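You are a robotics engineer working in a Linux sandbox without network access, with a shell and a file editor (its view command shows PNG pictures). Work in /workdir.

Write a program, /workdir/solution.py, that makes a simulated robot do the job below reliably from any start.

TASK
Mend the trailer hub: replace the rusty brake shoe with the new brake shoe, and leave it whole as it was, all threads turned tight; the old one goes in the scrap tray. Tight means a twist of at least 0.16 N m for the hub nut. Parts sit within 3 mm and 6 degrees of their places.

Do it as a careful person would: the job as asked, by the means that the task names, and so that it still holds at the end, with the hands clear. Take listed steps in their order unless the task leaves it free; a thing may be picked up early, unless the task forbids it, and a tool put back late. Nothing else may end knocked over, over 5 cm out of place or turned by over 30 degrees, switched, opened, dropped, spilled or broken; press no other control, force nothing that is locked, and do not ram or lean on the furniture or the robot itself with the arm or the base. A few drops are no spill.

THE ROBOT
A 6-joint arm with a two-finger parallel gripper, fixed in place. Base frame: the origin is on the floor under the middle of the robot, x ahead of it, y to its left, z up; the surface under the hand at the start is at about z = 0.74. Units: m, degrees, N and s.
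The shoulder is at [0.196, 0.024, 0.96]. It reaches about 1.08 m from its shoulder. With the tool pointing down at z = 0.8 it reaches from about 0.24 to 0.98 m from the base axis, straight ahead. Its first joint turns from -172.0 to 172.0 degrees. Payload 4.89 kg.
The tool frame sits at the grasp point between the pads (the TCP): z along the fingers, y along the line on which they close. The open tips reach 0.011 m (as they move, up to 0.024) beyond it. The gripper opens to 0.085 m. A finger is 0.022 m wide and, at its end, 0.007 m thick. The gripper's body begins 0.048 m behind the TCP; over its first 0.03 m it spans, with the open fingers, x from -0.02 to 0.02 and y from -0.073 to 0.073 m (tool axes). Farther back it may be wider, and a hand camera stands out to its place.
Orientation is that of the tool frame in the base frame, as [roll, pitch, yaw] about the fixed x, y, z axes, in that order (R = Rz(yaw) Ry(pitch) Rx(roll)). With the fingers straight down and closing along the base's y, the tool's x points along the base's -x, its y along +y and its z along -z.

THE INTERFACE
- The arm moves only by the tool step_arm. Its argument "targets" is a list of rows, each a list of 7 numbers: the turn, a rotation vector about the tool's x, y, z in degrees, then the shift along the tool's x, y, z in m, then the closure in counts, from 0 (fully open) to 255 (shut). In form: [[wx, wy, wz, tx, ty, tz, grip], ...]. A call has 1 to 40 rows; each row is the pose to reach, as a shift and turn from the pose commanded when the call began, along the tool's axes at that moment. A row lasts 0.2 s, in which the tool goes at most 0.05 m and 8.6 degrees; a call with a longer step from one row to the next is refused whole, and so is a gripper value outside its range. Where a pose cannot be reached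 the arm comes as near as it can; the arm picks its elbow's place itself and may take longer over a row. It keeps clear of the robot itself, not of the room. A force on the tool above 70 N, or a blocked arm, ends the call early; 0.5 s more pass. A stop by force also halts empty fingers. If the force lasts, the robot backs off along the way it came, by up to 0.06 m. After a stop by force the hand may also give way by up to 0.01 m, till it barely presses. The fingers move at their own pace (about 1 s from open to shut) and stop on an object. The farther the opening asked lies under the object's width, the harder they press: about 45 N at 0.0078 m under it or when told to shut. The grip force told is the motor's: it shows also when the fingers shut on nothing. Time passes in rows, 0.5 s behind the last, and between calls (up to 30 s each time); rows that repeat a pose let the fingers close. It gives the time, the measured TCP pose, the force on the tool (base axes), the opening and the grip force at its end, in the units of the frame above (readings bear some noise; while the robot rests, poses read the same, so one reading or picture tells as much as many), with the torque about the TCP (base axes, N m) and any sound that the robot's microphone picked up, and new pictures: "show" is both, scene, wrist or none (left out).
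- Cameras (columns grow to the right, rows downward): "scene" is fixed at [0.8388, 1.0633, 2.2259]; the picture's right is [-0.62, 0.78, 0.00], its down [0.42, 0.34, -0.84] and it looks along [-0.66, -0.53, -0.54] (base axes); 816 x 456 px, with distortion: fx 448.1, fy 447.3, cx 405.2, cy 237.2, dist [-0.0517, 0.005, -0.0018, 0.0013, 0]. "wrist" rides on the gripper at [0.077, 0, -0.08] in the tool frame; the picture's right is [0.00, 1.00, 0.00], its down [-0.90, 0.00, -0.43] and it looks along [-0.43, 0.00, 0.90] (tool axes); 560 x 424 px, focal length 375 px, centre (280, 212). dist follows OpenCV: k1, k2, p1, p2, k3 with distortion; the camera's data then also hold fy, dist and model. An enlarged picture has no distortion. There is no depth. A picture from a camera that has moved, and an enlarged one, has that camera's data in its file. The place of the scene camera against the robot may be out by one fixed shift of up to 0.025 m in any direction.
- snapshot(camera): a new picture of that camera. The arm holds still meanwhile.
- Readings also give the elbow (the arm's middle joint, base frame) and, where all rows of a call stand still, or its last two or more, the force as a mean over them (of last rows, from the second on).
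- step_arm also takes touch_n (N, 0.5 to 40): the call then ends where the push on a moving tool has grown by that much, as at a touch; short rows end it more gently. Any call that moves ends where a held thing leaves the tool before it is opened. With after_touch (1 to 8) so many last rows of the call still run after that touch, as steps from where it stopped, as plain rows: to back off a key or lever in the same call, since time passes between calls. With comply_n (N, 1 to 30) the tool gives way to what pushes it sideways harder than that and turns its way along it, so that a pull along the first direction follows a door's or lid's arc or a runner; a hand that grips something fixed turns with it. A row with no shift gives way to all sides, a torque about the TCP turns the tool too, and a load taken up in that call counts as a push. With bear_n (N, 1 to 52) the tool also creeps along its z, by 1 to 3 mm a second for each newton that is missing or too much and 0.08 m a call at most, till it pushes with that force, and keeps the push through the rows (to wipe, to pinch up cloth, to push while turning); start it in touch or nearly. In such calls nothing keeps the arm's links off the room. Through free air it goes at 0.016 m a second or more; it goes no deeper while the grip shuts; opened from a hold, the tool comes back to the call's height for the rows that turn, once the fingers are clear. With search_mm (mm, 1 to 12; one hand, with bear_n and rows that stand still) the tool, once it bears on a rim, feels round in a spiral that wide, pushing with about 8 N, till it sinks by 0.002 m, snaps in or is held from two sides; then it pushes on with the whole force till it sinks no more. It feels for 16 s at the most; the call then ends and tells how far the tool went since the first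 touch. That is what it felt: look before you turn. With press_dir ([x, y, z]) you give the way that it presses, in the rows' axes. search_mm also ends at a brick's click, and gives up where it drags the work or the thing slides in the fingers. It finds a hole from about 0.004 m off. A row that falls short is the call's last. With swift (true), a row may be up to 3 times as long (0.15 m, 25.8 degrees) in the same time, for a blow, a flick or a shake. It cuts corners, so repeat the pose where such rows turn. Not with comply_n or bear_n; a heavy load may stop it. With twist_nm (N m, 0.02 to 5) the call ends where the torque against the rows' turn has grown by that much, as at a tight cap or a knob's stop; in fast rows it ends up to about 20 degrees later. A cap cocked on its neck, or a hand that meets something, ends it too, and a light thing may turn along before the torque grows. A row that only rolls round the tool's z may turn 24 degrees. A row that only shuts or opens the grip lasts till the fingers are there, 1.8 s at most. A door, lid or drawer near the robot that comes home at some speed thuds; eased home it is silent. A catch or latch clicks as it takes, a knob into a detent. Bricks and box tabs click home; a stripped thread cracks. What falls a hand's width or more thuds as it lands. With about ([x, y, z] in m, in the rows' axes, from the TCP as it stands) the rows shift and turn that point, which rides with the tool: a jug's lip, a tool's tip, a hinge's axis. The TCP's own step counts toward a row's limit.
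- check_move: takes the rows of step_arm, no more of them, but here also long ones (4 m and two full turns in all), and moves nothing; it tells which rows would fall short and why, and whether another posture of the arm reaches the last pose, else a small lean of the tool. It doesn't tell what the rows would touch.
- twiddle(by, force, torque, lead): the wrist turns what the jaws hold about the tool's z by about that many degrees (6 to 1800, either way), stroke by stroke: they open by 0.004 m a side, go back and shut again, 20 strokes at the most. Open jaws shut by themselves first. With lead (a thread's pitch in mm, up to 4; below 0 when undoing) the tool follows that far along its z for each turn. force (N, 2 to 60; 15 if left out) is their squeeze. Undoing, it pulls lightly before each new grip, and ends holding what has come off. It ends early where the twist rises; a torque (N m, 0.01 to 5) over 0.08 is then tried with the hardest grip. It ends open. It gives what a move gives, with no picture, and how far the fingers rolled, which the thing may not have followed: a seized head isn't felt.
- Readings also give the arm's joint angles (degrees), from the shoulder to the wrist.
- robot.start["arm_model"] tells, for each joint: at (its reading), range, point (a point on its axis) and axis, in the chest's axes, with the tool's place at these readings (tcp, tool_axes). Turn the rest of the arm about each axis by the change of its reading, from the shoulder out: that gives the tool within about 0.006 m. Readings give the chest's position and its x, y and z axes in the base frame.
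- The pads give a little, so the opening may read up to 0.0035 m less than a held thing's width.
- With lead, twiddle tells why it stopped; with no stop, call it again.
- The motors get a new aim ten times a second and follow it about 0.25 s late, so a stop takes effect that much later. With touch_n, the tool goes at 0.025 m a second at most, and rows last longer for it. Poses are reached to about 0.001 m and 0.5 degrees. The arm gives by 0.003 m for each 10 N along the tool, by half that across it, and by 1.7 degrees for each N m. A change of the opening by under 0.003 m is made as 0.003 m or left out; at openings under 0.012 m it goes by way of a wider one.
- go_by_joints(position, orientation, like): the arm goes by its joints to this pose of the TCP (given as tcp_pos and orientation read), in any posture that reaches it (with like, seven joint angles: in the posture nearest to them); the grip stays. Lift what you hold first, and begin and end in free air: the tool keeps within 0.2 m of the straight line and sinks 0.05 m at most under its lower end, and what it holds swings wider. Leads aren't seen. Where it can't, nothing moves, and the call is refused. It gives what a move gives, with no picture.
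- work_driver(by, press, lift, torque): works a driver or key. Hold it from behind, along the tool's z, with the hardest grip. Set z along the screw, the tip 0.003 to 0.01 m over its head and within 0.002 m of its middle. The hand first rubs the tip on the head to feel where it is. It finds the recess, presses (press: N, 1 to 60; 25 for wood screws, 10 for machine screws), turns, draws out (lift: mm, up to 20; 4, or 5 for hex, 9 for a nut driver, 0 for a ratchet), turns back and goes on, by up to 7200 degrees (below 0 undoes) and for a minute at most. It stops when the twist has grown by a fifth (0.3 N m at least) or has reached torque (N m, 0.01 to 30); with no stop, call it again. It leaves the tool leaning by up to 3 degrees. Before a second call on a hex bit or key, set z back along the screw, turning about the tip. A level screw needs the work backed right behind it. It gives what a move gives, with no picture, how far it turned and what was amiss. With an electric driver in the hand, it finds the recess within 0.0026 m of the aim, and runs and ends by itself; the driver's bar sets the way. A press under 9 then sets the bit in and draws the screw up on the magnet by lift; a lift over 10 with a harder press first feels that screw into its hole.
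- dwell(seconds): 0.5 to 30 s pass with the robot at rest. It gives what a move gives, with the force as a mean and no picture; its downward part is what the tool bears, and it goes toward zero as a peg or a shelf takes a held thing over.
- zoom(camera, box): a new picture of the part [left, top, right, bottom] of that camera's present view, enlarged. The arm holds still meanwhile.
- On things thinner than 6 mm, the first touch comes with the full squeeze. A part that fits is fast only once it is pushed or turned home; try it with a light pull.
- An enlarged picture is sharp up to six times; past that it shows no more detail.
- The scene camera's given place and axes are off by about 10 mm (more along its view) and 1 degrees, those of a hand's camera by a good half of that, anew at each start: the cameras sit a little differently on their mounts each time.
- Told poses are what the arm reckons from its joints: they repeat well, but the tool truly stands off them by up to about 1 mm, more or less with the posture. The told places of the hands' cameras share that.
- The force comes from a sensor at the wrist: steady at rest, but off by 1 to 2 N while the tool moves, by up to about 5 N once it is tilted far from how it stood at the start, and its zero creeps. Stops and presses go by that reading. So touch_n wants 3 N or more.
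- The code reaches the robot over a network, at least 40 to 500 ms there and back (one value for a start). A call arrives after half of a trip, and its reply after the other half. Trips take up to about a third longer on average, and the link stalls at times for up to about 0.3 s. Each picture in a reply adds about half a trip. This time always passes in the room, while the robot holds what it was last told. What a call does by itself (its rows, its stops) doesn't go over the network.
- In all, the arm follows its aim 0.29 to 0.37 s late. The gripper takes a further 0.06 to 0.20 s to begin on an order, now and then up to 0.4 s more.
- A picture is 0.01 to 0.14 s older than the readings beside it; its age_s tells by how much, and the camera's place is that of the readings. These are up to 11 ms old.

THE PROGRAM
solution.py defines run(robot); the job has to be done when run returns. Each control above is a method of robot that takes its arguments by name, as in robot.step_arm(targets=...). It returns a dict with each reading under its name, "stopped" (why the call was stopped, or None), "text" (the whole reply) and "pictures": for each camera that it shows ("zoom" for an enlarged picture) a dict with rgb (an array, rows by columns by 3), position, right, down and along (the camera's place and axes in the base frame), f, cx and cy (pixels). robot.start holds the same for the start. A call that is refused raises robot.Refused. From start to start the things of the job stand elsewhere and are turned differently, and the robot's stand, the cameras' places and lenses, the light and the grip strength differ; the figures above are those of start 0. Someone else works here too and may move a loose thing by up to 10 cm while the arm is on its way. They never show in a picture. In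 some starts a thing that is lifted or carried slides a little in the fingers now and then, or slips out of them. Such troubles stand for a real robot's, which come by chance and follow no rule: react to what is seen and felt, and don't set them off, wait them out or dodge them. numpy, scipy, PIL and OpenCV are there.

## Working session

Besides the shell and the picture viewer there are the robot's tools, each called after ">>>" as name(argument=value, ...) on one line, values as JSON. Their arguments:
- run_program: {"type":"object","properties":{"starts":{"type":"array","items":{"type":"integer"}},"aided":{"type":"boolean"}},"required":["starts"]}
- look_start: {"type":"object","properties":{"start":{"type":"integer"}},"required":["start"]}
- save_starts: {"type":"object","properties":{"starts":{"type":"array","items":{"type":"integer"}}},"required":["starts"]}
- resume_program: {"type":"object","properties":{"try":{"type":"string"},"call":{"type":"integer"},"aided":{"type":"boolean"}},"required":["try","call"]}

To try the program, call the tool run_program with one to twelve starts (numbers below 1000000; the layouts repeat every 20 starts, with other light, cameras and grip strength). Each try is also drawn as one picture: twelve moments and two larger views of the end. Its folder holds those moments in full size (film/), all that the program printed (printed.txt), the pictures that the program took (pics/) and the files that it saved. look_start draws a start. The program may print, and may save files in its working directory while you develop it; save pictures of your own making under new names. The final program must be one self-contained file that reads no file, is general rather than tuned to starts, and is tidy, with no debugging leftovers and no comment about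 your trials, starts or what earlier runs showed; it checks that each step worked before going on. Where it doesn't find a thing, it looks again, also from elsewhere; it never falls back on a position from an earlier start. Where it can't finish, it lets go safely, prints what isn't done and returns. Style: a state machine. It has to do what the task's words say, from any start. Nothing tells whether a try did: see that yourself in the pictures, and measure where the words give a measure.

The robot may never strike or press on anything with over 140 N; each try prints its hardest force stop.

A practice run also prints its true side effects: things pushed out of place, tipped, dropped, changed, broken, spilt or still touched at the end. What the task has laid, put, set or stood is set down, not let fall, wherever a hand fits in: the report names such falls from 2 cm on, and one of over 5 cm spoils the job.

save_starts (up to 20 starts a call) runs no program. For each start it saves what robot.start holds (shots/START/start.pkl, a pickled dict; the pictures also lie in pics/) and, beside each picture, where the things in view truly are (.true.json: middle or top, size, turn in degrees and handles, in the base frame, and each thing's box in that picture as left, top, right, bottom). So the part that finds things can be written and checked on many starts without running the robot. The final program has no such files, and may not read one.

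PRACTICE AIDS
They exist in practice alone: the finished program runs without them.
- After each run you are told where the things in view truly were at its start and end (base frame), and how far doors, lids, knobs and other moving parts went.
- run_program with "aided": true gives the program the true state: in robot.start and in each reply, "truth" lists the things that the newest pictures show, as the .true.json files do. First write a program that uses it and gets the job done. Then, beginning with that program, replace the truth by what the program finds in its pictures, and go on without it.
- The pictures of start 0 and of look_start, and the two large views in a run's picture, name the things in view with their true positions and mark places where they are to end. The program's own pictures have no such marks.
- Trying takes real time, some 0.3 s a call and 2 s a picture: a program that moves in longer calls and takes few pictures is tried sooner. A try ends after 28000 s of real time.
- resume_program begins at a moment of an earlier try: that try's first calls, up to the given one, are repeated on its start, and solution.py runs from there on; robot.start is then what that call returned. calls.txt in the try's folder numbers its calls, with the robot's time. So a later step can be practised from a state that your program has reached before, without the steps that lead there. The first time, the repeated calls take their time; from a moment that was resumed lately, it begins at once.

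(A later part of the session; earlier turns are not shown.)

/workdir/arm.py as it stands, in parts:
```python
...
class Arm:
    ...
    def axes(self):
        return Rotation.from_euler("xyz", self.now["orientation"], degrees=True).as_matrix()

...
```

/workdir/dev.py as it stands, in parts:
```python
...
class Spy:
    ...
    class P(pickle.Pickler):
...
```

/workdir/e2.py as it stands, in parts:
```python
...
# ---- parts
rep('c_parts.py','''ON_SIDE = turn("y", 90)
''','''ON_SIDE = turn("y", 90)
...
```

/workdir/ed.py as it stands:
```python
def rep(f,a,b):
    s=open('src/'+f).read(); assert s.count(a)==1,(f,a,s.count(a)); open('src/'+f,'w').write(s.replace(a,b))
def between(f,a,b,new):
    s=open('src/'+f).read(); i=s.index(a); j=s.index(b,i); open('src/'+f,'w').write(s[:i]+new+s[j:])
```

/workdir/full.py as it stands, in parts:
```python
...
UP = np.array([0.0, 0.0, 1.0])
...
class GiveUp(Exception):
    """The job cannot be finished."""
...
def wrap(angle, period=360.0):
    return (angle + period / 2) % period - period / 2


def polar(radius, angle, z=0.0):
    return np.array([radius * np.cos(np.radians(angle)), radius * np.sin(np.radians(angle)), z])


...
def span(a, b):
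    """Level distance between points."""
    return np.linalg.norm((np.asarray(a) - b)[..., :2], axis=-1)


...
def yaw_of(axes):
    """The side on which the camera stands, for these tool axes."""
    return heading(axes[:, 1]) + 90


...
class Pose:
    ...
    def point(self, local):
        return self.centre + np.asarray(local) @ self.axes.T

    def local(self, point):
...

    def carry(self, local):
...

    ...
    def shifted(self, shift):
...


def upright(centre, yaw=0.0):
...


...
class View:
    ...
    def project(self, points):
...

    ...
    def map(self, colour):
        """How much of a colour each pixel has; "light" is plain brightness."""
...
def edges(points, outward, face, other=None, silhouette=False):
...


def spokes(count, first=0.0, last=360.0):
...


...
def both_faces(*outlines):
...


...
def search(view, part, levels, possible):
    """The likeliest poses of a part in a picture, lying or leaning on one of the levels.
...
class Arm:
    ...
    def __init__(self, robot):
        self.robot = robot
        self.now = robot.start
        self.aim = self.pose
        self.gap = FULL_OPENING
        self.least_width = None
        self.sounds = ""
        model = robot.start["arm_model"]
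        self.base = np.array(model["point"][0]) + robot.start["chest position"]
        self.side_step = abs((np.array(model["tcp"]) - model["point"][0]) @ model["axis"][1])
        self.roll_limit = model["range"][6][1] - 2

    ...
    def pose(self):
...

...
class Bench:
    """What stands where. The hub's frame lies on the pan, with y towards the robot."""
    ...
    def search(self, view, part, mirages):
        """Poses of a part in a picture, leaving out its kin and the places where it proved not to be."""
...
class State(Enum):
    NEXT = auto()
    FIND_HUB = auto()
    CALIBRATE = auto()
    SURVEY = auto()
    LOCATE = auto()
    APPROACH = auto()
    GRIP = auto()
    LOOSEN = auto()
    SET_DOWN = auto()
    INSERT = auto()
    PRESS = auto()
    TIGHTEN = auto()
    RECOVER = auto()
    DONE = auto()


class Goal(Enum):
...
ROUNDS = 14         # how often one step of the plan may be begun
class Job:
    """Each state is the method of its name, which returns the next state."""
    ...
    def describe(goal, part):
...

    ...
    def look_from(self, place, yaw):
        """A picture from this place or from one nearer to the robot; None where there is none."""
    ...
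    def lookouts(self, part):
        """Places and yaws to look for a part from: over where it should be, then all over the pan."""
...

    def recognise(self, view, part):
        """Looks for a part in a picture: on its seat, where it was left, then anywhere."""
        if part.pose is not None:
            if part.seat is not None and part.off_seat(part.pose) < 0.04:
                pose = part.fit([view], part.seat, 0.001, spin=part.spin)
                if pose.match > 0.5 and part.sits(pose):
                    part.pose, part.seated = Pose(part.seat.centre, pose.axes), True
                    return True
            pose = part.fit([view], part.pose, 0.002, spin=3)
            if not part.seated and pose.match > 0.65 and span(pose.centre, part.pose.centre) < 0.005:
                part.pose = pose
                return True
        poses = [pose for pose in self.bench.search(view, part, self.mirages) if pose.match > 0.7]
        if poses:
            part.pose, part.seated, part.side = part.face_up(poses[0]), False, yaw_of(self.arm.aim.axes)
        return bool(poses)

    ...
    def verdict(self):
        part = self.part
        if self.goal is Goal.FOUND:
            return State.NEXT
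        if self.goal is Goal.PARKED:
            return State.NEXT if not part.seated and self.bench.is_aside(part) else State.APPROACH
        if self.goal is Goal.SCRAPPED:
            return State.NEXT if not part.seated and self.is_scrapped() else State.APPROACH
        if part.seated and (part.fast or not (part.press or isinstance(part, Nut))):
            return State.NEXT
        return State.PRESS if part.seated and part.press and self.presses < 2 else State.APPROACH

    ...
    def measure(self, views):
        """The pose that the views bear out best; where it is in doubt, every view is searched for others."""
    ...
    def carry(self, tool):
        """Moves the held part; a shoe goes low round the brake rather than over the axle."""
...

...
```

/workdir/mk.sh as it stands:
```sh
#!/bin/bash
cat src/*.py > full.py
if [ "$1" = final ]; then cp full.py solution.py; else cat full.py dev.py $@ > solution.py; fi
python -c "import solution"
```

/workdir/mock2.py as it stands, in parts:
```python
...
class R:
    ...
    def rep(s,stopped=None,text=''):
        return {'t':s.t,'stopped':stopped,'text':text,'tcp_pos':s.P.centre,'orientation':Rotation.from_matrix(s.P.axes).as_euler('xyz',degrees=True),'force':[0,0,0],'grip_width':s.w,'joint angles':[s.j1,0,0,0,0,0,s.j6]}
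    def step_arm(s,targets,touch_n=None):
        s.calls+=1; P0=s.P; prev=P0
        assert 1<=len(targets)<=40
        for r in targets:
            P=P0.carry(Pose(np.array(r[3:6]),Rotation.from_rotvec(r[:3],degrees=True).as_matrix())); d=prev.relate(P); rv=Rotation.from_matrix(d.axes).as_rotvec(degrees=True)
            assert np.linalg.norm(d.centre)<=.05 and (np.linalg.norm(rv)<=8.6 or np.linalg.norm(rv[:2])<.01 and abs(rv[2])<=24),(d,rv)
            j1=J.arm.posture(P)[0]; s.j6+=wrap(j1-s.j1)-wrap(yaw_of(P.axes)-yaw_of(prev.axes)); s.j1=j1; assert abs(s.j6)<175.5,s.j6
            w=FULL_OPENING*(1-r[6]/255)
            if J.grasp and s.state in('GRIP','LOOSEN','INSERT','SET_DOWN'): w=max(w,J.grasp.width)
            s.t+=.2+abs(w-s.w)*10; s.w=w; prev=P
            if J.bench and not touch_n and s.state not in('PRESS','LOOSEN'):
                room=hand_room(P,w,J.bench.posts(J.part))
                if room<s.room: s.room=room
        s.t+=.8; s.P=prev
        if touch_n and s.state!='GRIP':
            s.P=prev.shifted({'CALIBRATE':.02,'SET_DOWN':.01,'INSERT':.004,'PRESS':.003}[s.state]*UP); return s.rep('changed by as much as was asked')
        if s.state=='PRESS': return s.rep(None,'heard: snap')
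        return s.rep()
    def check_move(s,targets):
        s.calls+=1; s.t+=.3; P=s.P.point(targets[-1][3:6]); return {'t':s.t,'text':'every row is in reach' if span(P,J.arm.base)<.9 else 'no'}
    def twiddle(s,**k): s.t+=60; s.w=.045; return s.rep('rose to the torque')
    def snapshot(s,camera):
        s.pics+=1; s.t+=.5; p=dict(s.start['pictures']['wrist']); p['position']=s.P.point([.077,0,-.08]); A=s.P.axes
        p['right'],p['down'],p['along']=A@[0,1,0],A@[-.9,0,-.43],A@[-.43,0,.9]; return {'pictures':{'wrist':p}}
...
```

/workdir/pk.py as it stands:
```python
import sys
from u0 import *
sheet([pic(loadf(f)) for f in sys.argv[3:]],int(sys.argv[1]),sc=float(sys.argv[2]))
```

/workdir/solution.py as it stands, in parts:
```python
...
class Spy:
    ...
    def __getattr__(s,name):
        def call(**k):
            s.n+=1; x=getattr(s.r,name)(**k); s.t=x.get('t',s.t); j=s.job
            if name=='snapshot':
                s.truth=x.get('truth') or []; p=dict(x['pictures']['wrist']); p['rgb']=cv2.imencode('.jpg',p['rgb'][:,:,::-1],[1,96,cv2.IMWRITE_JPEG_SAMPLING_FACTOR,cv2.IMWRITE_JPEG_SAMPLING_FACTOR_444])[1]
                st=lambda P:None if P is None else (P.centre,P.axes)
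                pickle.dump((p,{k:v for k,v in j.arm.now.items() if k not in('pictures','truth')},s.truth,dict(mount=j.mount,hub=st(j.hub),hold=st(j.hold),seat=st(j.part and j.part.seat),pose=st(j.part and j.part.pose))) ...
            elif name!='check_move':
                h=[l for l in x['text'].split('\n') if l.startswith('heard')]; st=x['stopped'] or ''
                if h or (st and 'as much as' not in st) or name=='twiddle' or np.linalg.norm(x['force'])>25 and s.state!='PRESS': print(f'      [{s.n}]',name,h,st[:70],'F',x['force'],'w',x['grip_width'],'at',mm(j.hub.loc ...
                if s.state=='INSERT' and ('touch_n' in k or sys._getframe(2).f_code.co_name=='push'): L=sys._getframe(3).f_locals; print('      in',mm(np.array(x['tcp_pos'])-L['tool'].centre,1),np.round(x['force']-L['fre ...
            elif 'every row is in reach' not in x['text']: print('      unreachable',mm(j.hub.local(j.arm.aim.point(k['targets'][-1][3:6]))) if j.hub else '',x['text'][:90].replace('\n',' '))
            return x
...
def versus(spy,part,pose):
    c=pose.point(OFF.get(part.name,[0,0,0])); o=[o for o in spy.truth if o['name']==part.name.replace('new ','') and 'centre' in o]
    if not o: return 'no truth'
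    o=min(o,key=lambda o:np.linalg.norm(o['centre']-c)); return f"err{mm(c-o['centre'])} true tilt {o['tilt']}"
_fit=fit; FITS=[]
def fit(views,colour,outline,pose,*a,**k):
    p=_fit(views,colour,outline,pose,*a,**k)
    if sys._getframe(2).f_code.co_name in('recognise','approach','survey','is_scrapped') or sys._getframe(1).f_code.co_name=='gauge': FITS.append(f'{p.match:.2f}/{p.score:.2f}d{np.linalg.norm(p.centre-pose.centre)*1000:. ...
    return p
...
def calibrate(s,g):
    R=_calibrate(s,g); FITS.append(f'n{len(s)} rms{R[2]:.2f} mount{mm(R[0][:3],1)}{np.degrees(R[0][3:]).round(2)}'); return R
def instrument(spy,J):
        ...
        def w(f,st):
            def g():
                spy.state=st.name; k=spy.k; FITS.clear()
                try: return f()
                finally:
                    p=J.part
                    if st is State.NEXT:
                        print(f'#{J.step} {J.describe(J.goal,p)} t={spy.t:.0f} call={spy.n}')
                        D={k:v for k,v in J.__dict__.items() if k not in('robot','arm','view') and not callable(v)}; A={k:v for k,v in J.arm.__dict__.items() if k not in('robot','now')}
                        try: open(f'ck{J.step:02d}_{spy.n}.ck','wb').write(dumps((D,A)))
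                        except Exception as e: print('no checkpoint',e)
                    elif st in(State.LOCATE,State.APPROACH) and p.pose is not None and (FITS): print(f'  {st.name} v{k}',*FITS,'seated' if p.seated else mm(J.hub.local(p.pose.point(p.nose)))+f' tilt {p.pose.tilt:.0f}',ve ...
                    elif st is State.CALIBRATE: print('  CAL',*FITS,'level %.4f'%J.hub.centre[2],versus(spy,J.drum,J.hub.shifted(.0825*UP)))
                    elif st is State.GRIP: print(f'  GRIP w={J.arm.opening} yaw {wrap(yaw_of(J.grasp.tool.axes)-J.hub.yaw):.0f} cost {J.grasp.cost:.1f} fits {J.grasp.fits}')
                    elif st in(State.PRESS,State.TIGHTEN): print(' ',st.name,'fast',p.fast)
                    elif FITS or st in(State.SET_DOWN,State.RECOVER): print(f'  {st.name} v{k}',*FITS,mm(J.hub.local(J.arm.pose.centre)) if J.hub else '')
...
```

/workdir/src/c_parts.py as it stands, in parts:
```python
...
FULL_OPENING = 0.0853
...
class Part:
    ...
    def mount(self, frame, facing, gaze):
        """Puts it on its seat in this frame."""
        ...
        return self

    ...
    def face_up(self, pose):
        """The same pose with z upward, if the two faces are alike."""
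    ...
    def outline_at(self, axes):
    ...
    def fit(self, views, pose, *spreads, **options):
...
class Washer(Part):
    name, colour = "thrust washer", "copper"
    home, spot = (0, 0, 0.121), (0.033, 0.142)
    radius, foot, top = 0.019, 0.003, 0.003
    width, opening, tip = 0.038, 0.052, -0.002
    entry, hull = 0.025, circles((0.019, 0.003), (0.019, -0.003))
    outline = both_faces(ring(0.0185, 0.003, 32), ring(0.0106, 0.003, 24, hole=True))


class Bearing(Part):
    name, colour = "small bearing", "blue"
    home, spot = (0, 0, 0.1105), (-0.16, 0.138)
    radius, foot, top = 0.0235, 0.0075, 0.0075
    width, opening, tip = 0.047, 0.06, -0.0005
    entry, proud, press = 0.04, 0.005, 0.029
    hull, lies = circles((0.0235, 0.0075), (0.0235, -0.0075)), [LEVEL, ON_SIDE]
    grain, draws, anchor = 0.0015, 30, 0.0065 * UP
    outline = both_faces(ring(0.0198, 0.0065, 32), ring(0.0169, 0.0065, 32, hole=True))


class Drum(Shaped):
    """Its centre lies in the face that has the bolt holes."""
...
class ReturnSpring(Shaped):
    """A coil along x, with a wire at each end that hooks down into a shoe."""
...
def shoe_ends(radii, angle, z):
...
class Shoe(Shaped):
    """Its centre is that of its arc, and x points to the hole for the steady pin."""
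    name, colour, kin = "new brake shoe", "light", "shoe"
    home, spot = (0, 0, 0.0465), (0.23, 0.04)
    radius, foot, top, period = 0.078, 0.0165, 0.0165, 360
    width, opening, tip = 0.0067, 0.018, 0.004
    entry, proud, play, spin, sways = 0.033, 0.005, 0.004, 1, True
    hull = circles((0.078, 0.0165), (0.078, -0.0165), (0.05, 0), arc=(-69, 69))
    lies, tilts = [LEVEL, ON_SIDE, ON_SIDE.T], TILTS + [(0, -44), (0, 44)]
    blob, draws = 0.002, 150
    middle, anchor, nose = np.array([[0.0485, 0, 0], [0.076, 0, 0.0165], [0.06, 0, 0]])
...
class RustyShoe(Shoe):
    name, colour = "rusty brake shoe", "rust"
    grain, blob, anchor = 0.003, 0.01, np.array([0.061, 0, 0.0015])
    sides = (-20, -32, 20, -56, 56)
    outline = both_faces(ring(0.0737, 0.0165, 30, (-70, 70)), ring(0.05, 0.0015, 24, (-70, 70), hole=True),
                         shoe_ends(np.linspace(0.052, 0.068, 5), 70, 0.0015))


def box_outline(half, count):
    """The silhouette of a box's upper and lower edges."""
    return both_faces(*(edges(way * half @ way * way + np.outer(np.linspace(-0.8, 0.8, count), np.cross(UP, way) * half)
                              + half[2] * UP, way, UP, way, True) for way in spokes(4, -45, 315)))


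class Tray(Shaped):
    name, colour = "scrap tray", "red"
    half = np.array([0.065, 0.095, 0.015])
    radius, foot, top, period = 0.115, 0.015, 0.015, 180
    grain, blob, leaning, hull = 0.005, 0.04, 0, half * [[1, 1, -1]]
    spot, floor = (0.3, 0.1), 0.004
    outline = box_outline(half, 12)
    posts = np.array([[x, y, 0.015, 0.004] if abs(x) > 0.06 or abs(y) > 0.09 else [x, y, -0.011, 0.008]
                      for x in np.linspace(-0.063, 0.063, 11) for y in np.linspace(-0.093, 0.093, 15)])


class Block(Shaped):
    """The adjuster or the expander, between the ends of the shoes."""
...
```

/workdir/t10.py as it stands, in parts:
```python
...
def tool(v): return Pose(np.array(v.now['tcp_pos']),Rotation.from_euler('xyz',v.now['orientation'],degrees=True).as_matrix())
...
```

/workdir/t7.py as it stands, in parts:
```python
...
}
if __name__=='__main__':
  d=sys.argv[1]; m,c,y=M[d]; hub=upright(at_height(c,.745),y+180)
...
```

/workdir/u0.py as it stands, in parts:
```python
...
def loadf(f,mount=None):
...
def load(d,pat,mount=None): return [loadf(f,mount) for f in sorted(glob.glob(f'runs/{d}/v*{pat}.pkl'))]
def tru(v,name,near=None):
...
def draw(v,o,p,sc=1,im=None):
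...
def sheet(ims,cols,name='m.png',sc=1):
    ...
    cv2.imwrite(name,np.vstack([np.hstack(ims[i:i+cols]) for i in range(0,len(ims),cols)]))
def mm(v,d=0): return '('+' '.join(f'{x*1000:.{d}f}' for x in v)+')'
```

```bash
cd /workdir && ls runs/035_start136 | grep pkl | tr '\n' ' '; echo; python - <<'E'
from u0 import *
v=load('035_start136','_LOCATE_rusty*')[1]
for o in v.truth: print(o)
E
cat runs/036_start100/printed.txt | head -30
```

```text
v000_FIND_HUB_.pkl v001_FIND_HUB_.pkl v002_FIND_HUB_.pkl v003_CALIBRATE_.pkl v004_CALIBRATE_.pkl v005_CALIBRATE_.pkl v006_CALIBRATE_.pkl v007_CALIBRATE_.pkl v008_CALIBRATE_.pkl v009_CALIBRATE_.pkl v010_LOCATE_scrap-tray.pkl v011_LOCATE_new-brake-shoe.pkl v012_LOCATE_dust-cap.pkl v013_LOCATE_dust-cap.pkl v014_LOCATE_hub-nut.pkl v015_LOCATE_hub-nut.pkl v016_LOCATE_thrust-washer.pkl v017_LOCATE_thrust-washer.pkl v018_LOCATE_small-bearing.pkl v019_LOCATE_small-bearing.pkl v020_LOCATE_brake-drum.pkl v021_LOCATE_brake-drum.pkl v022_SURVEY_.pkl v023_SURVEY_.pkl v024_LOCATE_steady-cap.pkl v025_LOCATE_steady-cap.pkl v026_LOCATE_steady-spring.pkl v027_LOCATE_steady-spring.pkl v028_LOCATE_return-spring.pkl v029_LOCATE_return-spring.pkl v030_LOCATE_return-spring.pkl v031_LOCATE_return-spring.pkl v032_LOCATE_scrap-tray.pkl v033_LOCATE_rusty-brake-shoe.pkl v034_LOCATE_rusty-brake-shoe.pkl v035_LOCATE_rusty-brake-shoe.pkl v036_LOCATE_rusty-brake-shoe.pkl v037_LOCATE_rusty-brake-shoe.pkl v038_LOCATE_rusty-brake-shoe.pkl v039_LOCATE_rusty-brake-shoe.pkl v040_LOCATE_rusty-brake-shoe.pkl v041_LOCATE_rusty-brake-shoe.pkl v042_LOCATE_rusty-brake-shoe.pkl v043_LOCATE_rusty-brake-shoe.pkl v044_LOCATE_rusty-brake-shoe.pkl v045_LOCATE_rusty-brake-shoe.pkl v046_LOCATE_rusty-brake-shoe.pkl v047_LOCATE_rusty-brake-shoe.pkl v048_LOCATE_rusty-brake-shoe.pkl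 v049_LOCATE_rusty-brake-shoe.pkl v050_LOCATE_rusty-brake-shoe.pkl v051_LOCATE_rusty-brake-shoe.pkl v052_LOCATE_rusty-brake-shoe.pkl v053_LOCATE_rusty-brake-shoe.pkl v054_LOCATE_rusty-brake-shoe.pkl v055_LOCATE_rusty-brake-shoe.pkl v056_LOCATE_rusty-brake-shoe.pkl v057_LOCATE_rusty-brake-shoe.pkl v058_LOCATE_rusty-brake-shoe.pkl v059_LOCATE_rusty-brake-shoe.pkl v060_LOCATE_rusty-brake-shoe.pkl v061_LOCATE_rusty-brake-shoe.pkl 
{'name': 'brake shoe', 'centre': [0.62, 0.218, 0.791], 'size': [0.061, 0.148, 0.033], 'yaw': 90.0, 'tilt': 0, 'foot_top_z': [0.775, 0.808]}
{'name': 'steady spring', 'centre': [0.62, 0.23, 0.799], 'size': [0.013, 0.013, 0.013], 'yaw': -90.0, 'tilt': 0, 'foot_top_z': [0.793, 0.806]}
{'name': 'return spring', 'centre': [0.543, 0.247, 0.758], 'size': [0.089, 0.011, 0.021], 'yaw': -135.0, 'tilt': 0, 'foot_top_z': [0.747, 0.768]}
{'name': 'brake shoe', 'centre': [0.618, 0.339, 0.761], 'size': [0.061, 0.148, 0.033], 'yaw': -82.0, 'tilt': 0, 'foot_top_z': [0.745, 0.778]}
{'name': 'steady spring', 'centre': [0.605, 0.037, 0.751], 'size': [0.013, 0.013, 0.013], 'yaw': -90.0, 'tilt': 0, 'foot_top_z': [0.745, 0.758]}
{'name': 'return spring', 'centre': [0.543, 0.094, 0.758], 'size': [0.089, 0.011, 0.021], 'yaw': -45.0, 'tilt': 0, 'foot_top_z': [0.747, 0.768]}
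{'name': 'large bearing', 'centre': [0.62, 0.17, 0.79], 'size': [0.052, 0.052, 0.015], 'yaw': -90.0, 'tilt': 0, 'foot_top_z': [0.783, 0.798]}
{'name': 'spacer tube', 'centre': [0.62, 0.17, 0.823], 'size': [0.033, 0.033, 0.05], 'yaw': -94.0, 'tilt': 0, 'foot_top_z': [0.798, 0.848]}
{'name': 'brake drum', 'centre': [0.664, -0.09, 0.783], 'size': [0.172, 0.172, 0.077], 'yaw': -90.0, 'tilt': 0, 'foot_top_z': [0.745, 0.822]}
{'name': 'steady cap', 'centre': [0.62, 0.23, 0.812], 'size': [0.016, 0.016, 0.01], 'yaw': -90.0, 'tilt': 0, 'foot_top_z': [0.807, 0.817]}
{'name': 'steady cap', 'centre': [0.56, 0.023, 0.75], 'size': [0.016, 0.016, 0.01], 'yaw': -90.0, 'tilt': 0, 'foot_top_z': [0.745, 0.755]}
{'name': 'hub nut', 'centre': [0.478, 0.138, 0.753], 'size': [0.03, 0.035, 0.016], 'yaw': 30.0, 'tilt': 0, 'foot_top_z': [0.745, 0.761]}
{'name': 'dust cap', 'centre': [0.505, -0.075, 0.769], 'size': [0.064, 0.064, 0.048], 'yaw': -90.0, 'tilt': 0, 'foot_top_z': [0.745, 0.792]}
{'name': 'rusty brake shoe', 'centre': [0.567, 0.132, 0.807], 'size': [0.061, 0.148, 0.033], 'yaw': -5.0, 'tilt': 90, 'foot_top_z': [0.762, 0.851]}
{'name': 'shoe scrap', 'top': [0.545, 0.505, 0.749], 'size': [0.124, 0.184], 'yaw': -90.0}
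{'name': 'stub axle stand', 'centre': [0.62, 0.17, 0.816], 'size': [0.19, 0.19, 0.143], 'yaw': -90.0, 'tilt': 0, 'foot_top_z': [0.745, 0.888]}
the arm was stopped: out of reach t: 1.0
tcp_pos: [-0.1895, -0.7484, 1.0973]
orientation: [180.0, 0.0, 178.5]
force: [-0.5, 0.8, 0.1]
wrist_torque: [-0.09, -0.11, -0.02]
grip_width: 0.0851
gripper_force: 0.0
joint angles: [-118.2, 43.4, 0.0, 36.3, 79.7, 90.0, -116.7]
elbow: [-0.072, -0.2602, 1.2689]
out of reach, approached as far as the arm can: row 1 (row 1: the arm would meet the robot's body; short by 0.016 m and 6.0 degrees)
joints allow a turn about the tool's z of: [290.0, -50.0]
chest position: [0.0, -0.0001, 0.96]
chest axes: [[1.0, 0.0, 0.0], [0.0, 1.0, 0.0], [0.0, 0.0, 1.0]]
```

```bash
cd /workdir && cat > h0.py <<'E'
from u0 import *
OFF={'brake drum':[0,0,-.012],'return spring':[0,0,-.005],'new brake shoe':[.0485,0,0],'rusty brake shoe':[.0485,0,0]}
KIND={'dust cap':DustCap,'hub nut':Nut,'thrust washer':Washer,'small bearing':Bearing,'brake drum':Drum,'steady cap':SteadyCap,'steady spring':SteadySpring,'return spring':lambda:ReturnSpring(1),'new brake shoe':Shoe,'rusty brake shoe':RustyShoe,'scrap tray':Tray}
def name_of(v): return v.name.split('_')[-1][:-4].replace('-',' ')
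def true_of(v,name,near=None):
    n={'new brake shoe':'brake shoe'}.get(name,name)
    o=[o for o in v.truth if o['name']==n and 'centre' in o]
    if not o: return None
    near=np.array(v.now['tcp_pos']) if near is None else near
    return min(o,key=lambda o:span(o['centre'],near))
def setup(v,name):
    """a bench as the program would have it; kin from truth"""
    part=KIND[name](); hub=v.hub; drum=Drum().mount(hub,0,0) if name!='brake drum' else part
    if v.seat is not None: part.seat=v.seat; part.hand=part.side=part.gaze=hub.yaw+90
    o=tru(v,'brake drum')
    if name!='brake drum':
        if o is None: drum.pose=hub.carry(upright([-.26,-.045,.0505])); drum.seated=False
        else: drum.pose=upright(np.array(o['centre'])+.012*UP,o['yaw']); drum.seated=span(o['centre'],hub.centre)<.01
    things=[part,drum]; me=true_of(v,name)
    for o in v.truth:
        n={'brake shoe':'new brake shoe'}.get(o['name'],o['name'])
        if o is me or n not in KIND or n=='brake drum' or 'centre' not in o: continue
        t=KIND[n](); t.pose=upright(o['centre'],o['yaw']); t.pose=t.pose.shifted(-t.pose.axes@np.array(OFF.get(n,[0,0,0.]))); things.append(t)
    if not drum.seated:
        things+=[Block().mount(hub,0,0),Block().mount(hub.carry(upright([0,0,0],180)),0,0)]
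    part.pose=v.pose
    return part,Bench(hub,things,drum),me
def err(name,pose,o): return pose.point(OFF.get(name,[0,0,0]))-o['centre']
E
cat > h1.py <<'E'
import sys
from h0 import *
from multiprocessing import Pool
def one(f):
    v=loadf(f); name=name_of(v)
    if name=='scrap tray':
        p=Tray(); b=Bench(v.hub,[p],Drum().mount(v.hub,0,0)); o=tru2=[o for o in v.truth if o['name']=='shoe scrap']
        if not o: return None
        me={'centre':np.array(o[0]['top'])+.011*UP,'tilt':0}
    else:
        p,b,me=setup(v,name)
        if me is None: return None
        if v.seat is not None and np.linalg.norm(err(name,v.seat,me))<.004: return None
    t=time.time(); R=b.search(v,p,[]); t=time.time()-t
    px=v.project(np.array(me['centre']))
    return name,f"{f[5:-4].replace('_start',' '):50} px{px.round(0)} tt{me['tilt']:3} {t:4.1f}s "+' '.join(f"{mm(err(name,r,me))} t{r.tilt:.0f} {r.match:.2f}/{r.score:.2f}" for r in R[:1]+[r for r in R if np.linalg.norm(err(name,r,me))>.02][:1]), bool(R) and np.linalg.norm(err(name,R[0],me))<.008 and R[0].match>.7,t
if __name__=='__main__':
    F=sorted(f for pat in sys.argv[2:] for f in glob.glob(pat))
    with Pool(2) as P: R=[r for r in P.map(one,F,1) if r]
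    for n in dict.fromkeys(r[0] for r in R):
        rs=[r for r in R if r[0]==n]; print(n,sum(r[2] for r in rs),'/',len(rs),'%.1fs'%np.mean([r[3] for r in rs]))
        for r in rs:
            if not r[2] or sys.argv[1]=='all': print('   ',r[1])
E
export OMP_NUM_THREADS=1 OPENBLAS_NUM_THREADS=1; time python h1.py bad 'runs/035_start10[357]/v*LOCATE*.pkl' 'runs/035_start11[138]/v*LOCATE*.pkl'
```

```text
scrap tray 12 / 12 0.5s
new brake shoe 10 / 12 11.4s
    035 105/v010_LOCATE_new-brake-shoe                 px[300. 235.] tt  0  7.2s (-4 3 10) t2 1.00/0.58 (-14 -42 24) t47 0.70/0.41
    035 113/v009_LOCATE_new-brake-shoe                 px[284. 163.] tt  0  7.3s (-3 2 8) t2 1.00/0.69 (-9 20 5) t38 0.80/0.37
dust cap 12 / 12 0.5s
hub nut 12 / 12 2.5s
thrust washer 13 / 13 0.4s
small bearing 12 / 12 2.2s
brake drum 12 / 12 1.2s
steady cap 12 / 12 0.3s
steady spring 12 / 12 1.4s
return spring 23 / 24 5.3s
    035 103/v047_LOCATE_return-spring                  px[288. 189.] tt  0  4.4s (2 5 13) t135 0.88/0.46 (-3 9 25) t38 0.62/0.34
rusty brake shoe 6 / 6 4.1s
real	3m18.697s
user	6m21.709s
sys	0m4.684s
```

```bash
cd /workdir && cat > h2.py <<'E'
import sys,re
from h0 import *
from multiprocessing import Pool
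def one(fs):
    V=[loadf(f) for f in fs]; name=name_of(V[0]); p,b,me=setup(V[-1],name)
    if me is None: return None
    J=Job.__new__(Job); J.part,J.bench,J.mirages=p,b,[]
    t=time.time()
    if FRESH:
        R=[r for r in b.search(V[0],p,[]) if r.match>.7]
        if not R: return name,f'{fs[0]} not found',False,0
        p.pose=p.face_up(R[0])
    else: p.pose=V[1].pose
    e0=err(name,p.pose,me)
    r=J.measure(V); t=time.time()-t; e=err(name,r,me)
    ms=[p.fit([view], r, 0.0003, rounds=2).match for view in V]
    return name,f"{fs[0][5:-4].replace('_start',' '):46} tt{me['tilt']:3} {t:4.1f}s {mm(e0)}->{mm(e,1)} t{r.tilt:.0f} {r.match:.2f}/{r.score:.2f} {np.round(ms,2)}", np.linalg.norm(e)<.0025 and abs(min(r.tilt,180-r.tilt)-min(me['tilt'],180-me['tilt']))<6,t
FRESH=sys.argv[2]=='fresh'
if __name__=='__main__':
    S=[]
    for pat in sys.argv[3:]:
        d,_,part=pat.partition(':')
        for run in sorted(glob.glob('runs/'+d)):
            F=sorted(glob.glob(run+'/v*.pkl'))
            for i,f in enumerate(F):
                if 'APPROACH' in f and 'LOCATE' in F[i-1] and part in f: S.append([F[i-1],f]+[g for g in F[i+1:i+2] if 'APPROACH' in g])
    with Pool(2) as P: R=[r for r in P.map(one,S,1) if r]
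    for n in dict.fromkeys(r[0] for r in R):
        rs=[r for r in R if r[0]==n]; print(n,sum(r[2] for r in rs),'/',len(rs),'%.1fs'%np.mean([r[3] for r in rs]))
        for r in rs:
            if not r[2] or sys.argv[1]=='all': print('   ',r[1])
E
export OMP_NUM_THREADS=1 OPENBLAS_NUM_THREADS=1; time python h2.py bad fresh '035_start10[357]' '035_start11[1348]'
```

```text
rusty brake shoe 0 / 1 0.0s
    runs/035_start103/v033_LOCATE_rusty-brake-shoe.pkl not found
new brake shoe 4 / 7 15.7s
    035 103/v037_LOCATE_new-brake-shoe             tt  0 18.6s (-3 0 5)->(-2.6 -0.9 0.4) t0 0.98/0.68 [0.98 0.98 0.98]
    035 113/v033_LOCATE_new-brake-shoe             tt  0 18.3s (-2 1 6)->(-2.4 -0.4 1.3) t0 0.98/0.71 [0.99 0.98 0.98]
    035 118/v034_LOCATE_new-brake-shoe             tt  0 15.1s (-1 -1 5)->(-1.4 -1.9 1.1) t0 0.98/0.73 [1.   0.96 0.97]
return spring 14 / 14 6.3s
steady spring 11 / 11 1.8s
steady cap 7 / 7 0.4s
brake drum 7 / 7 1.5s
small bearing 7 / 7 2.4s
thrust washer 8 / 8 0.7s
hub nut 7 / 7 2.9s
dust cap 7 / 7 0.7s
real	2m21.860s
user	4m30.207s
sys	0m3.495s
```

```bash
cd /workdir && export OMP_NUM_THREADS=1 OPENBLAS_NUM_THREADS=1; python h1.py all 'runs/035_start103/v03[2-6]*.pkl' 'runs/035_start136/v03[4-9]*.pkl' 'runs/035_start136/v04[01]*.pkl' 'runs/035_start102/v06[0-5]*.pkl'; python pk.py 4 0.7 runs/035_start103/v03[2-5]*.pkl runs/035_start136/v03[4-7]*.pkl
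```

```text
brake drum 6 / 6 1.5s
    035 102/v060_LOCATE_brake-drum                     px[227.  99.] tt  0  1.3s (1 1 2) t0 0.88/0.50
    035 102/v061_LOCATE_brake-drum                     px[236. 132.] tt  0  1.4s (0 1 2) t0 1.00/0.55
    035 102/v062_LOCATE_brake-drum                     px[335. 133.] tt  0  1.6s (1 0 2) t1 1.00/0.56
    035 102/v063_LOCATE_brake-drum                     px[239. 220.] tt  0  1.2s (1 0 2) t0 1.00/0.50
    035 102/v064_LOCATE_brake-drum                     px[323. 273.] tt  0  1.3s (-0 0 2) t0 0.96/0.54
    035 102/v065_LOCATE_brake-drum                     px[139. 274.] tt  0  2.5s (-0 2 2) t1 0.80/0.43
rusty brake shoe 1 / 9 8.3s
    035 103/v036_LOCATE_rusty-brake-shoe               px[300. 185.] tt  0  3.6s (-2 0 4) t5 1.00/0.48 (-13 21 8) t45 0.61/0.25
    035 136/v034_LOCATE_rusty-brake-shoe               px[157. 169.] tt 90  8.4s (-25 3 2) t31 0.55/0.16 (-25 3 2) t31 0.55/0.16
    035 136/v035_LOCATE_rusty-brake-shoe               px[187. 157.] tt 90 10.0s (-21 12 39) t43 0.52/0.14 (-21 12 39) t43 0.52/0.14
    035 136/v036_LOCATE_rusty-brake-shoe               px[338. 114.] tt 90 10.8s (-5 1 16) t85 0.30/0.13 (-16 9 -15) t5 0.44/0.12
    035 136/v037_LOCATE_rusty-brake-shoe               px[236. 279.] tt 90  8.0s (5 18 25) t15 0.56/0.21 (5 18 25) t15 0.56/0.21
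    035 136/v038_LOCATE_rusty-brake-shoe               px[231. 240.] tt 90  7.8s (11 5 21) t77 0.32/0.12 (11 5 21) t77 0.32/0.12
    035 136/v039_LOCATE_rusty-brake-shoe               px[118. 303.] tt 90  8.7s (5 -7 -6) t14 0.55/0.21 (25 23 30) t24 0.52/0.19
    035 136/v040_LOCATE_rusty-brake-shoe               px[466. 223.] tt 90  7.7s (4 -4 15) t86 0.77/0.21 (25 8 8) t57 0.56/0.17
    035 136/v041_LOCATE_rusty-brake-shoe               px[  2. 238.] tt 90  9.8s (-55 39 0) t98 0.47/0.15 (-55 39 0) t98 0.47/0.15
```

View /workdir/m.png

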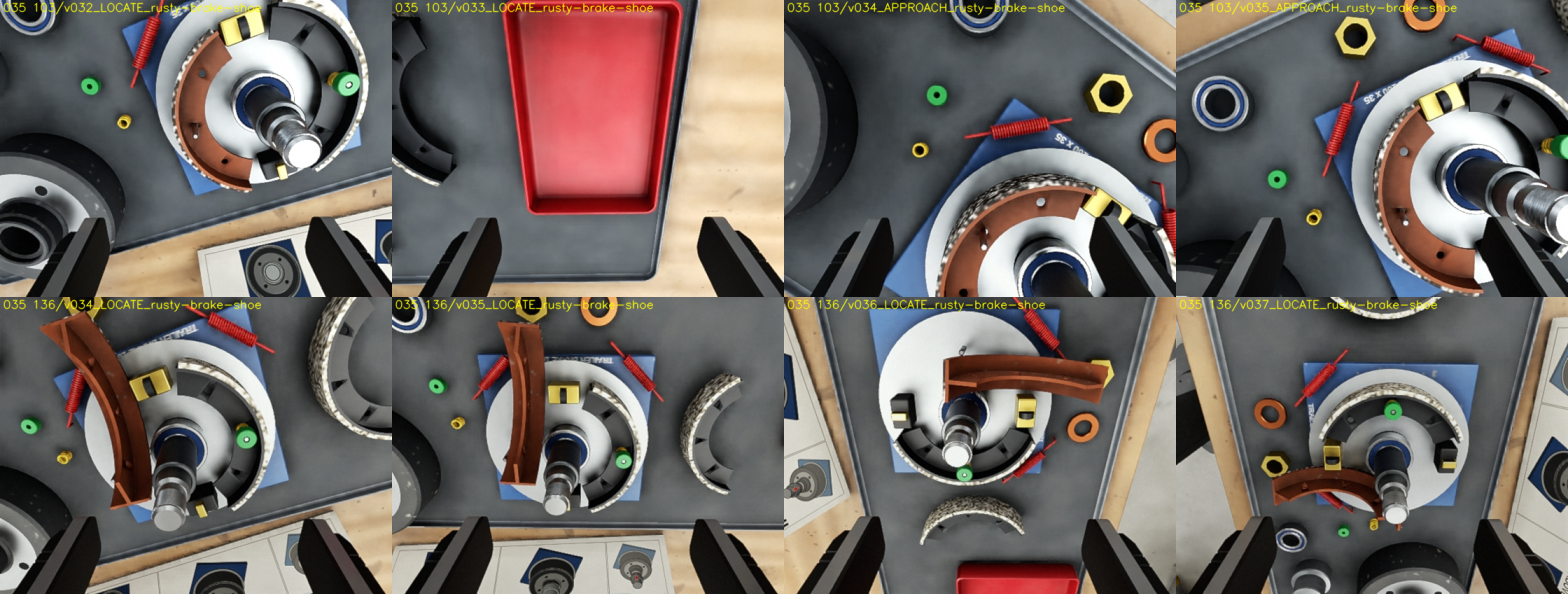

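```bash
cd /workdir && python - <<'E'
from ed import *
rep('c_parts.py',"""                         shoe_ends(np.linspace(0.052, 0.068, 5), 70, 0.0015))
""","""                         shoe_ends(np.linspace(0.052, 0.068, 5), 70, 0.0015))
    side_outline = both_faces(edges(spokes(24, -70, 70) * 0.0725 + 0.0165 * UP, UP, -spokes(24, -70, 70)),
                              edges(np.array([polar(0.0725, 70, z) for z in np.linspace(-0.014, 0.014, 7)]),
                                    polar(1, 70) + polar(1, 160), polar(1, 160)))
""")
E
export OMP_NUM_THREADS=1 OPENBLAS_NUM_THREADS=1; python h1.py all 'runs/035_start136/v03[4-9]*.pkl' 'runs/035_start136/v04[01]*.pkl'
cat > dev.py <<'E'


# ================================================================ practice only
import pickle, sys, time, traceback, base64, builtins
LOG=[]; DIGEST=[]
def print(*a):
    s=' '.join(map(str,a)); LOG.append(s)
    if not s.startswith((' ','#')): DIGEST.append(s[:150])
DROP=None   # function (job, random) -> path length at which to let go
SKIP=False
class Spy:
    def __init__(s,r):
        s.r=r; s.start=r.start; s.Refused=r.Refused; s.n=0; s.t=0; s.truth=[]; s.k=0; s.job=None; s.state=''; s.drop=None; s.dropped=set()
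        s.rng=np.random.default_rng(int(r.start['pictures']['wrist']['rgb'].sum()) if r.start.get('pictures') and 'wrist' in r.start['pictures'] else 0)
    def inject(s,k):
        rows=np.array(k['targets']); d=np.cumsum(np.linalg.norm(np.diff(np.vstack([np.zeros(3),rows[:,3:6]]),axis=0),axis=1))
        if d[-1]<=s.drop: s.drop-=d[-1]; return None
        i=int(np.argmax(d>s.drop)); s.drop=None; j=s.job; s.dropped.add(j.step); shut=k['targets'][-1][6]
        opened=int(255*(1-min(j.grasp.width+.009,FULL_OPENING)/FULL_OPENING)); T=[list(r) for r in k['targets'][:min(i+3,38)]]; T+=[list(T[-1])]
        for r in T[i:]: r[6]=opened
        s.r.step_arm(targets=T); x=s.r.step_arm(targets=[[0,0,0,0,0,0,shut]]); s.n+=1
        print(f'DROP {j.part.name} at',mm(j.hub.local(np.array(x['tcp_pos'])))); return {**x,'stopped':'the thing left the tool'}
    def __getattr__(s,name):
        def call(**k):
            s.n+=1; j=s.job; x=None
            if name=='step_arm' and s.drop is not None and j.arm.holding and 'touch_n' not in k and sys._getframe(2).f_code.co_name=='go': x=s.inject(k)
            x=x or getattr(s.r,name)(**k); s.t=x.get('t',s.t)
            if name=='snapshot':
                s.truth=x.get('truth') or []; p=dict(x['pictures']['wrist']); p['rgb']=cv2.imencode('.jpg',p['rgb'][:,:,::-1],[1,96,cv2.IMWRITE_JPEG_SAMPLING_FACTOR,cv2.IMWRITE_JPEG_SAMPLING_FACTOR_444])[1]
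                st=lambda P:None if P is None else (P.centre,P.axes)
                pickle.dump((p,{k:v for k,v in j.arm.now.items() if k not in('pictures','truth')},s.truth,dict(mount=j.mount,hub=st(j.hub),hold=st(j.hold),seat=st(j.part and j.part.seat),pose=st(j.part and j.part.pose))),open(f"v{s.k:03d}_{s.state}_{(j.part.name if j.part else '').replace(' ','-')}.pkl",'wb')); s.k+=1
            elif name!='check_move':
                h=[l for l in x['text'].split('\n') if l.startswith('heard')]; st=x['stopped'] or ''
                if h or (st and 'as much as' not in st) or name=='twiddle' or np.linalg.norm(x['force'])>25 and s.state!='PRESS': print(f'      [{s.n}]',name,h,st[:70],'F',x['force'],'w',x['grip_width'],'at',mm(j.hub.local(np.array(x['tcp_pos']))) if j.hub else '')
                if s.state=='INSERT' and ('touch_n' in k or sys._getframe(2).f_code.co_name=='push'):
                    L=sys._getframe(3).f_locals
                    if 'free' in L: print('      in',mm(np.array(x['tcp_pos'])-L['tool'].centre,1),np.round(x['force']-L['free'],1))
            elif 'every row is in reach' not in x['text']: print('      unreachable',mm(j.hub.local(j.arm.aim.point(k['targets'][-1][3:6]))) if j.hub else '',x['text'][:90].replace('\n',' '))
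            return x
        return call
def mm(v,d=0): return '('+' '.join(f'{x*1000:.{d}f}' for x in v)+')'
OFF={'brake drum':[0,0,-.012],'return spring':[0,0,-.005],'new brake shoe':[.0475,0,0],'rusty brake shoe':[.0475,0,0]}
def versus(spy,part,pose):
    c=pose.point(OFF.get(part.name,[0,0,0])); o=[o for o in spy.truth if o['name']==part.name.replace('new ','') and 'centre' in o]
    if not o: return 'no truth'
    o=min(o,key=lambda o:np.linalg.norm(o['centre']-c)); return f"err{mm(c-o['centre'])} true tilt {o['tilt']}"
_fit=fit; FITS=[]
def fit(views,colour,outline,pose,*a,**k):
    p=_fit(views,colour,outline,pose,*a,**k)
    if sys._getframe(2).f_code.co_name in('recognise','survey','is_scrapped','<listcomp>') and sys._getframe(3).f_code.co_name!='search' or sys._getframe(1).f_code.co_name=='gauge': FITS.append(f'{p.match:.2f}/{p.score:.2f}d{np.linalg.norm(p.centre-pose.centre)*1000:.1f}t{p.tilt:.0f}')
    return p
_search=search
def search(view,part,levels,possible):
    R=_search(view,part,levels,possible); FITS.append('S['+' '.join(f'{p.match:.2f}/{p.score:.2f}' for p in R[:1])+']'); return R
_calibrate=calibrate
def calibrate(s,g):
    R=_calibrate(s,g); FITS.append(f'n{len(s)} rms{R[2]:.2f} mount{mm(R[0][:3],1)}{np.degrees(R[0][3:]).round(2)}'); return R
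def instrument(spy,J):
    for st in State:
        n=st.name.lower()
        if not hasattr(Job,n): continue
        def w(f,st):
            def g():
                spy.state=st.name; k=spy.k; FITS.clear()
                try: return f()
                except GiveUp as e:
                    if not SKIP or J.bench is None or J.arm.holding: raise
                    print('SKIP',J.describe(J.goal,J.part),e); J.part.pose=None if J.part is not J.drum else J.part.pose; J.part.seated=False; return State.NEXT
                finally:
                    p=J.part
                    if st is State.NEXT:
                        print(f'#{J.step} {J.describe(J.goal,p)} t={spy.t:.0f} call={spy.n}'); open('log.txt','w').write('\n'.join(LOG)+'\n')
                        D={k:v for k,v in J.__dict__.items() if k not in('robot','arm','view') and not callable(v)}; A={k:v for k,v in J.arm.__dict__.items() if k not in('robot','now')}
                        try: open(f'ck{J.step:02d}_{spy.n}.ck','wb').write(dumps((D,A)))
                        except Exception as e: print(' no checkpoint',e)
                    elif st in(State.LOCATE,State.APPROACH) and FITS:
                        print(f'  {st.name} v{k}',*FITS,*(('seated' if p.seated else mm(J.hub.local(p.pose.point(p.nose)))+f' tilt {p.pose.tilt:.0f}',versus(spy,p,p.pose)) if p.pose else ()))
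                    elif st is State.CALIBRATE: print('  CAL',*FITS,'level %.4f'%J.hub.centre[2],versus(spy,J.drum,J.hub.shifted(.0825*UP)))
                    elif st is State.GRIP:
                        print(f'  GRIP w={J.arm.opening} yaw {wrap(yaw_of(J.grasp.tool.axes)-J.hub.yaw):.0f} lean {180-J.grasp.tool.tilt:.0f} cost {J.grasp.cost:.1f} fits {J.grasp.fits}')
                        spy.drop=DROP(J,spy.rng) if DROP and J.step not in spy.dropped else None
                    elif st in(State.PRESS,State.TIGHTEN): print(' ',st.name,'fast',p.fast)
                    elif FITS or st in(State.SET_DOWN,State.RECOVER): print(f'  {st.name} v{k}',*FITS,mm(J.hub.local(J.arm.pose.centre)) if J.hub else '')
            return g
        setattr(J,n,w(getattr(J,n),st))
def dumps(x):
    import io
    class P(pickle.Pickler):
        def persistent_id(s,o): return ('c',o.__name__) if isinstance(o,type) and globals().get(o.__name__) is o and o.__module__==Job.__module__ else ('g',o.name) if isinstance(o,Goal) else None
    b=io.BytesIO(); P(b).dump(x); return b.getvalue()
def loads(b):
    import io
    class U(pickle.Unpickler):
        def persistent_load(s,i): return globals()[i[1]] if i[0]=='c' else Goal[i[1]]
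    return U(io.BytesIO(b)).load()
CHECKPOINT=None
def prepare(J,spy): pass
def run(robot):
    spy=Spy(robot)
    if CHECKPOINT:
        D,A=loads(base64.b64decode(CHECKPOINT)); spy.start={**robot.start,'arm_model':{'point':[[0,0,0]],'tcp':[0,0,0],'axis':[[0,0,1]]*2,'range':[[0,175]]*7},'chest position':np.zeros(3)}
    J=spy.job=Job(spy)
    if CHECKPOINT: J.__dict__.update(D); J.arm.__dict__.update(A); J.step-=1
    instrument(spy,J); prepare(J,spy)
    try: J.run()
    except Exception: print(traceback.format_exc()); DIGEST.append(traceback.format_exc()[-600:])
    print('END t',spy.t,'calls',spy.n); open('log.txt','w').write('\n'.join(LOG)+'\n')
    builtins.print('\n'.join(DIGEST[-3:]))
E
cat > drop1.py <<'E'
SKIP=True
def DROP(J,r):
    if J.goal is Goal.FITTED and not isinstance(J.part,Shoe): return None
    if J.part is J.drum: return None
    return r.uniform(.03,.22)
def prepare(J,spy):
    J.plan=J.plan[:16]
    def sight(part):
        for place,yaw in list(J.lookouts(part))[:9]:
            view=J.look_from(place,yaw)
            if view is not None and J.recognise(view,part): return
        raise GiveUp(f"the {part.name} is nowhere to be seen")
    J.sight=sight
    global ROUNDS; ROUNDS=7
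E
./mk.sh && python mock2.py | tail; tail -5 /tmp/mk/log.txt
```

```text
rusty brake shoe 0 / 8 6.4s
    035 136/v034_LOCATE_rusty-brake-shoe               px[157. 169.] tt 90  6.2s (-14 21 27) t59 1.00/0.58 (-14 21 27) t59 1.00/0.58
    035 136/v035_LOCATE_rusty-brake-shoe               px[187. 157.] tt 90  7.0s (-20 19 50) t73 1.00/0.52 (-20 19 50) t73 1.00/0.52
    035 136/v036_LOCATE_rusty-brake-shoe               px[338. 114.] tt 90  7.2s (-8 -4 18) t103 1.00/0.57 (-8 -4 18) t103 1.00/0.57
    035 136/v037_LOCATE_rusty-brake-shoe               px[236. 279.] tt 90  5.8s (-35 36 -4) t88 1.00/0.51 (-35 36 -4) t88 1.00/0.51
    035 136/v038_LOCATE_rusty-brake-shoe               px[231. 240.] tt 90  5.4s (-27 14 47) t99 1.00/0.52 (-27 14 47) t99 1.00/0.52
    035 136/v039_LOCATE_rusty-brake-shoe               px[118. 303.] tt 90  6.5s (29 -39 -28) t87 1.00/0.57 (29 -39 -28) t87 1.00/0.57
    035 136/v040_LOCATE_rusty-brake-shoe               px[466. 223.] tt 90  5.5s (15 -33 -2) t82 1.00/0.50 (15 -33 -2) t82 1.00/0.50
    035 136/v041_LOCATE_rusty-brake-shoe               px[  2. 238.] tt 90  7.3s (-121 125 -16) t97 1.00/0.51 (-121 125 -16) t97 1.00/0.51
The hub has its new shoe and is whole again; the rusty shoe is in the scrap tray.
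END t 719.4244313725537 calls 452
  PRESS fast True
  LOCATE v85 1.00/1.00d0.0t0 seated no truth
#27 fit the dust cap t=717 call=451
The hub has its new shoe and is whole again; the rusty shoe is in the scrap tray.
END t 719.4244313725537 calls 452
```

```bash
cd /workdir && python - <<'E'
from ed import *
between('c_parts.py',"    side_outline = both_faces(edges(spokes(24","\n\ndef box_outline","""    side_outline = both_faces(edges(spokes(20, -70, 70) * 0.0725 + 0.0165 * UP, UP, UP, -UP, True),
                              edges(np.array([polar(0.0737, 70, z) for z in np.linspace(-0.015, 0.015, 10)]),
                                    polar(1, 70), UP, -UP, True))
""")
E
cat > h3.py <<'E'
import sys
from h0 import *
ims=[]
for f in sorted(f for pat in sys.argv[3:] for f in glob.glob(pat)):
    v=loadf(f); name=name_of(v); p,b,me=setup(v,name)
    R=b.search(v,p,[])
    if R and me: print(f[5:-4],me['tilt'],*[f"{mm(err(name,r,me))} t{r.tilt:.0f} {r.match:.2f}/{r.score:.2f}" for r in R[:2]])
    ims.append(draw(v,p.outline_at(R[0].axes),R[0]) if R else pic(v))
sheet(ims,int(sys.argv[1]),sc=float(sys.argv[2]))
E
export OMP_NUM_THREADS=2; python h3.py 4 .7 'runs/035_start136/v03[4-9]*.pkl' 'runs/035_start136/v04[01]*.pkl'
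```

```text
035_start136/v034_LOCATE_rusty-brake-shoe 90 (-1 3 4) t91 0.97/0.33 (-1 5 8) t91 0.87/0.27
035_start136/v035_LOCATE_rusty-brake-shoe 90 (-1 1 1) t89 0.98/0.34 (-4 3 9) t90 0.93/0.32
035_start136/v036_LOCATE_rusty-brake-shoe 90 (1 -0 4) t90 1.00/0.36 (2 -0 5) t90 0.97/0.35
035_start136/v037_LOCATE_rusty-brake-shoe 90 (-36 -6 -27) t126 0.63/0.23 (5 18 25) t15 0.56/0.21
035_start136/v038_LOCATE_rusty-brake-shoe 90 (0 1 -0) t89 0.95/0.33 (-3 1 3) t90 0.97/0.33
035_start136/v039_LOCATE_rusty-brake-shoe 90 (-47 -7 -32) t119 0.60/0.22 (2 1 4) t86 0.63/0.22
035_start136/v040_LOCATE_rusty-brake-shoe 90 (-4 3 -9) t86 0.62/0.23 (-6 1 -2) t88 0.60/0.23
035_start136/v041_LOCATE_rusty-brake-shoe 90 (-113 104 -25) t80 0.38/0.15 (-82 50 -44) t87 0.42/0.15
```

View /workdir/m.png

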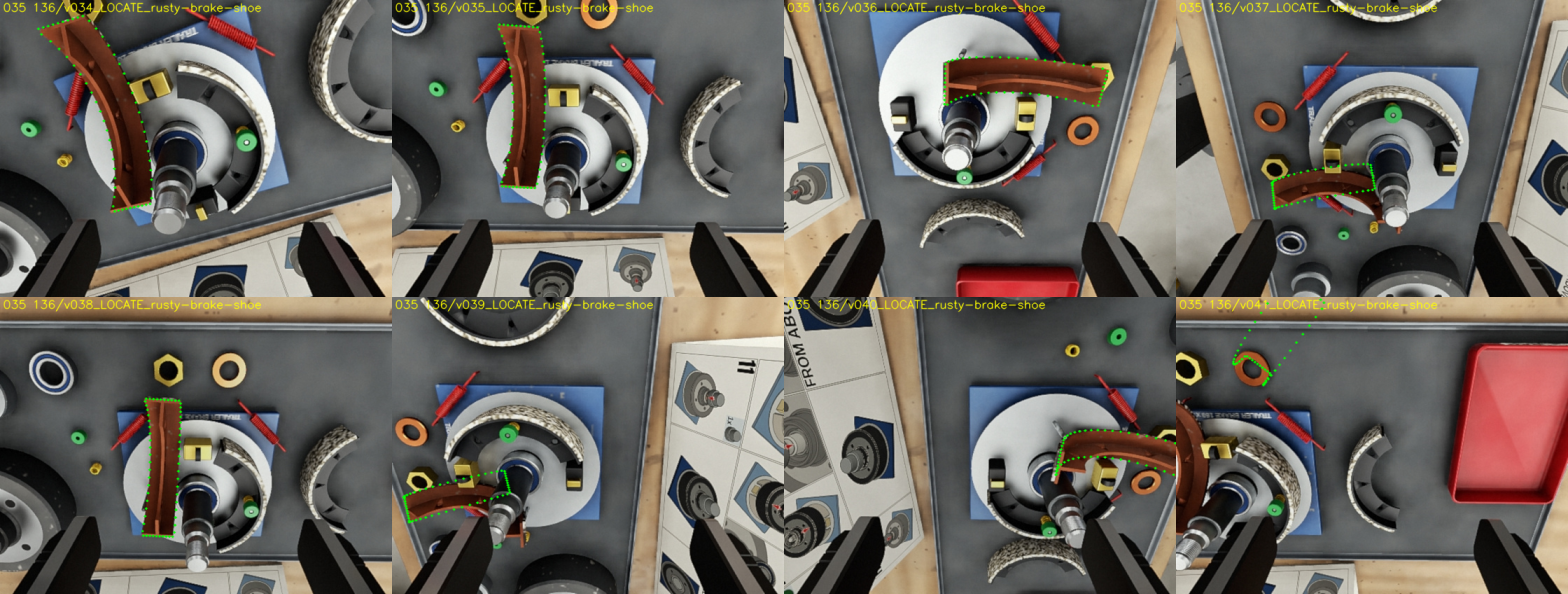

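```bash
cd /workdir && ./mk.sh drop1.py
```

```text
(no output)
```

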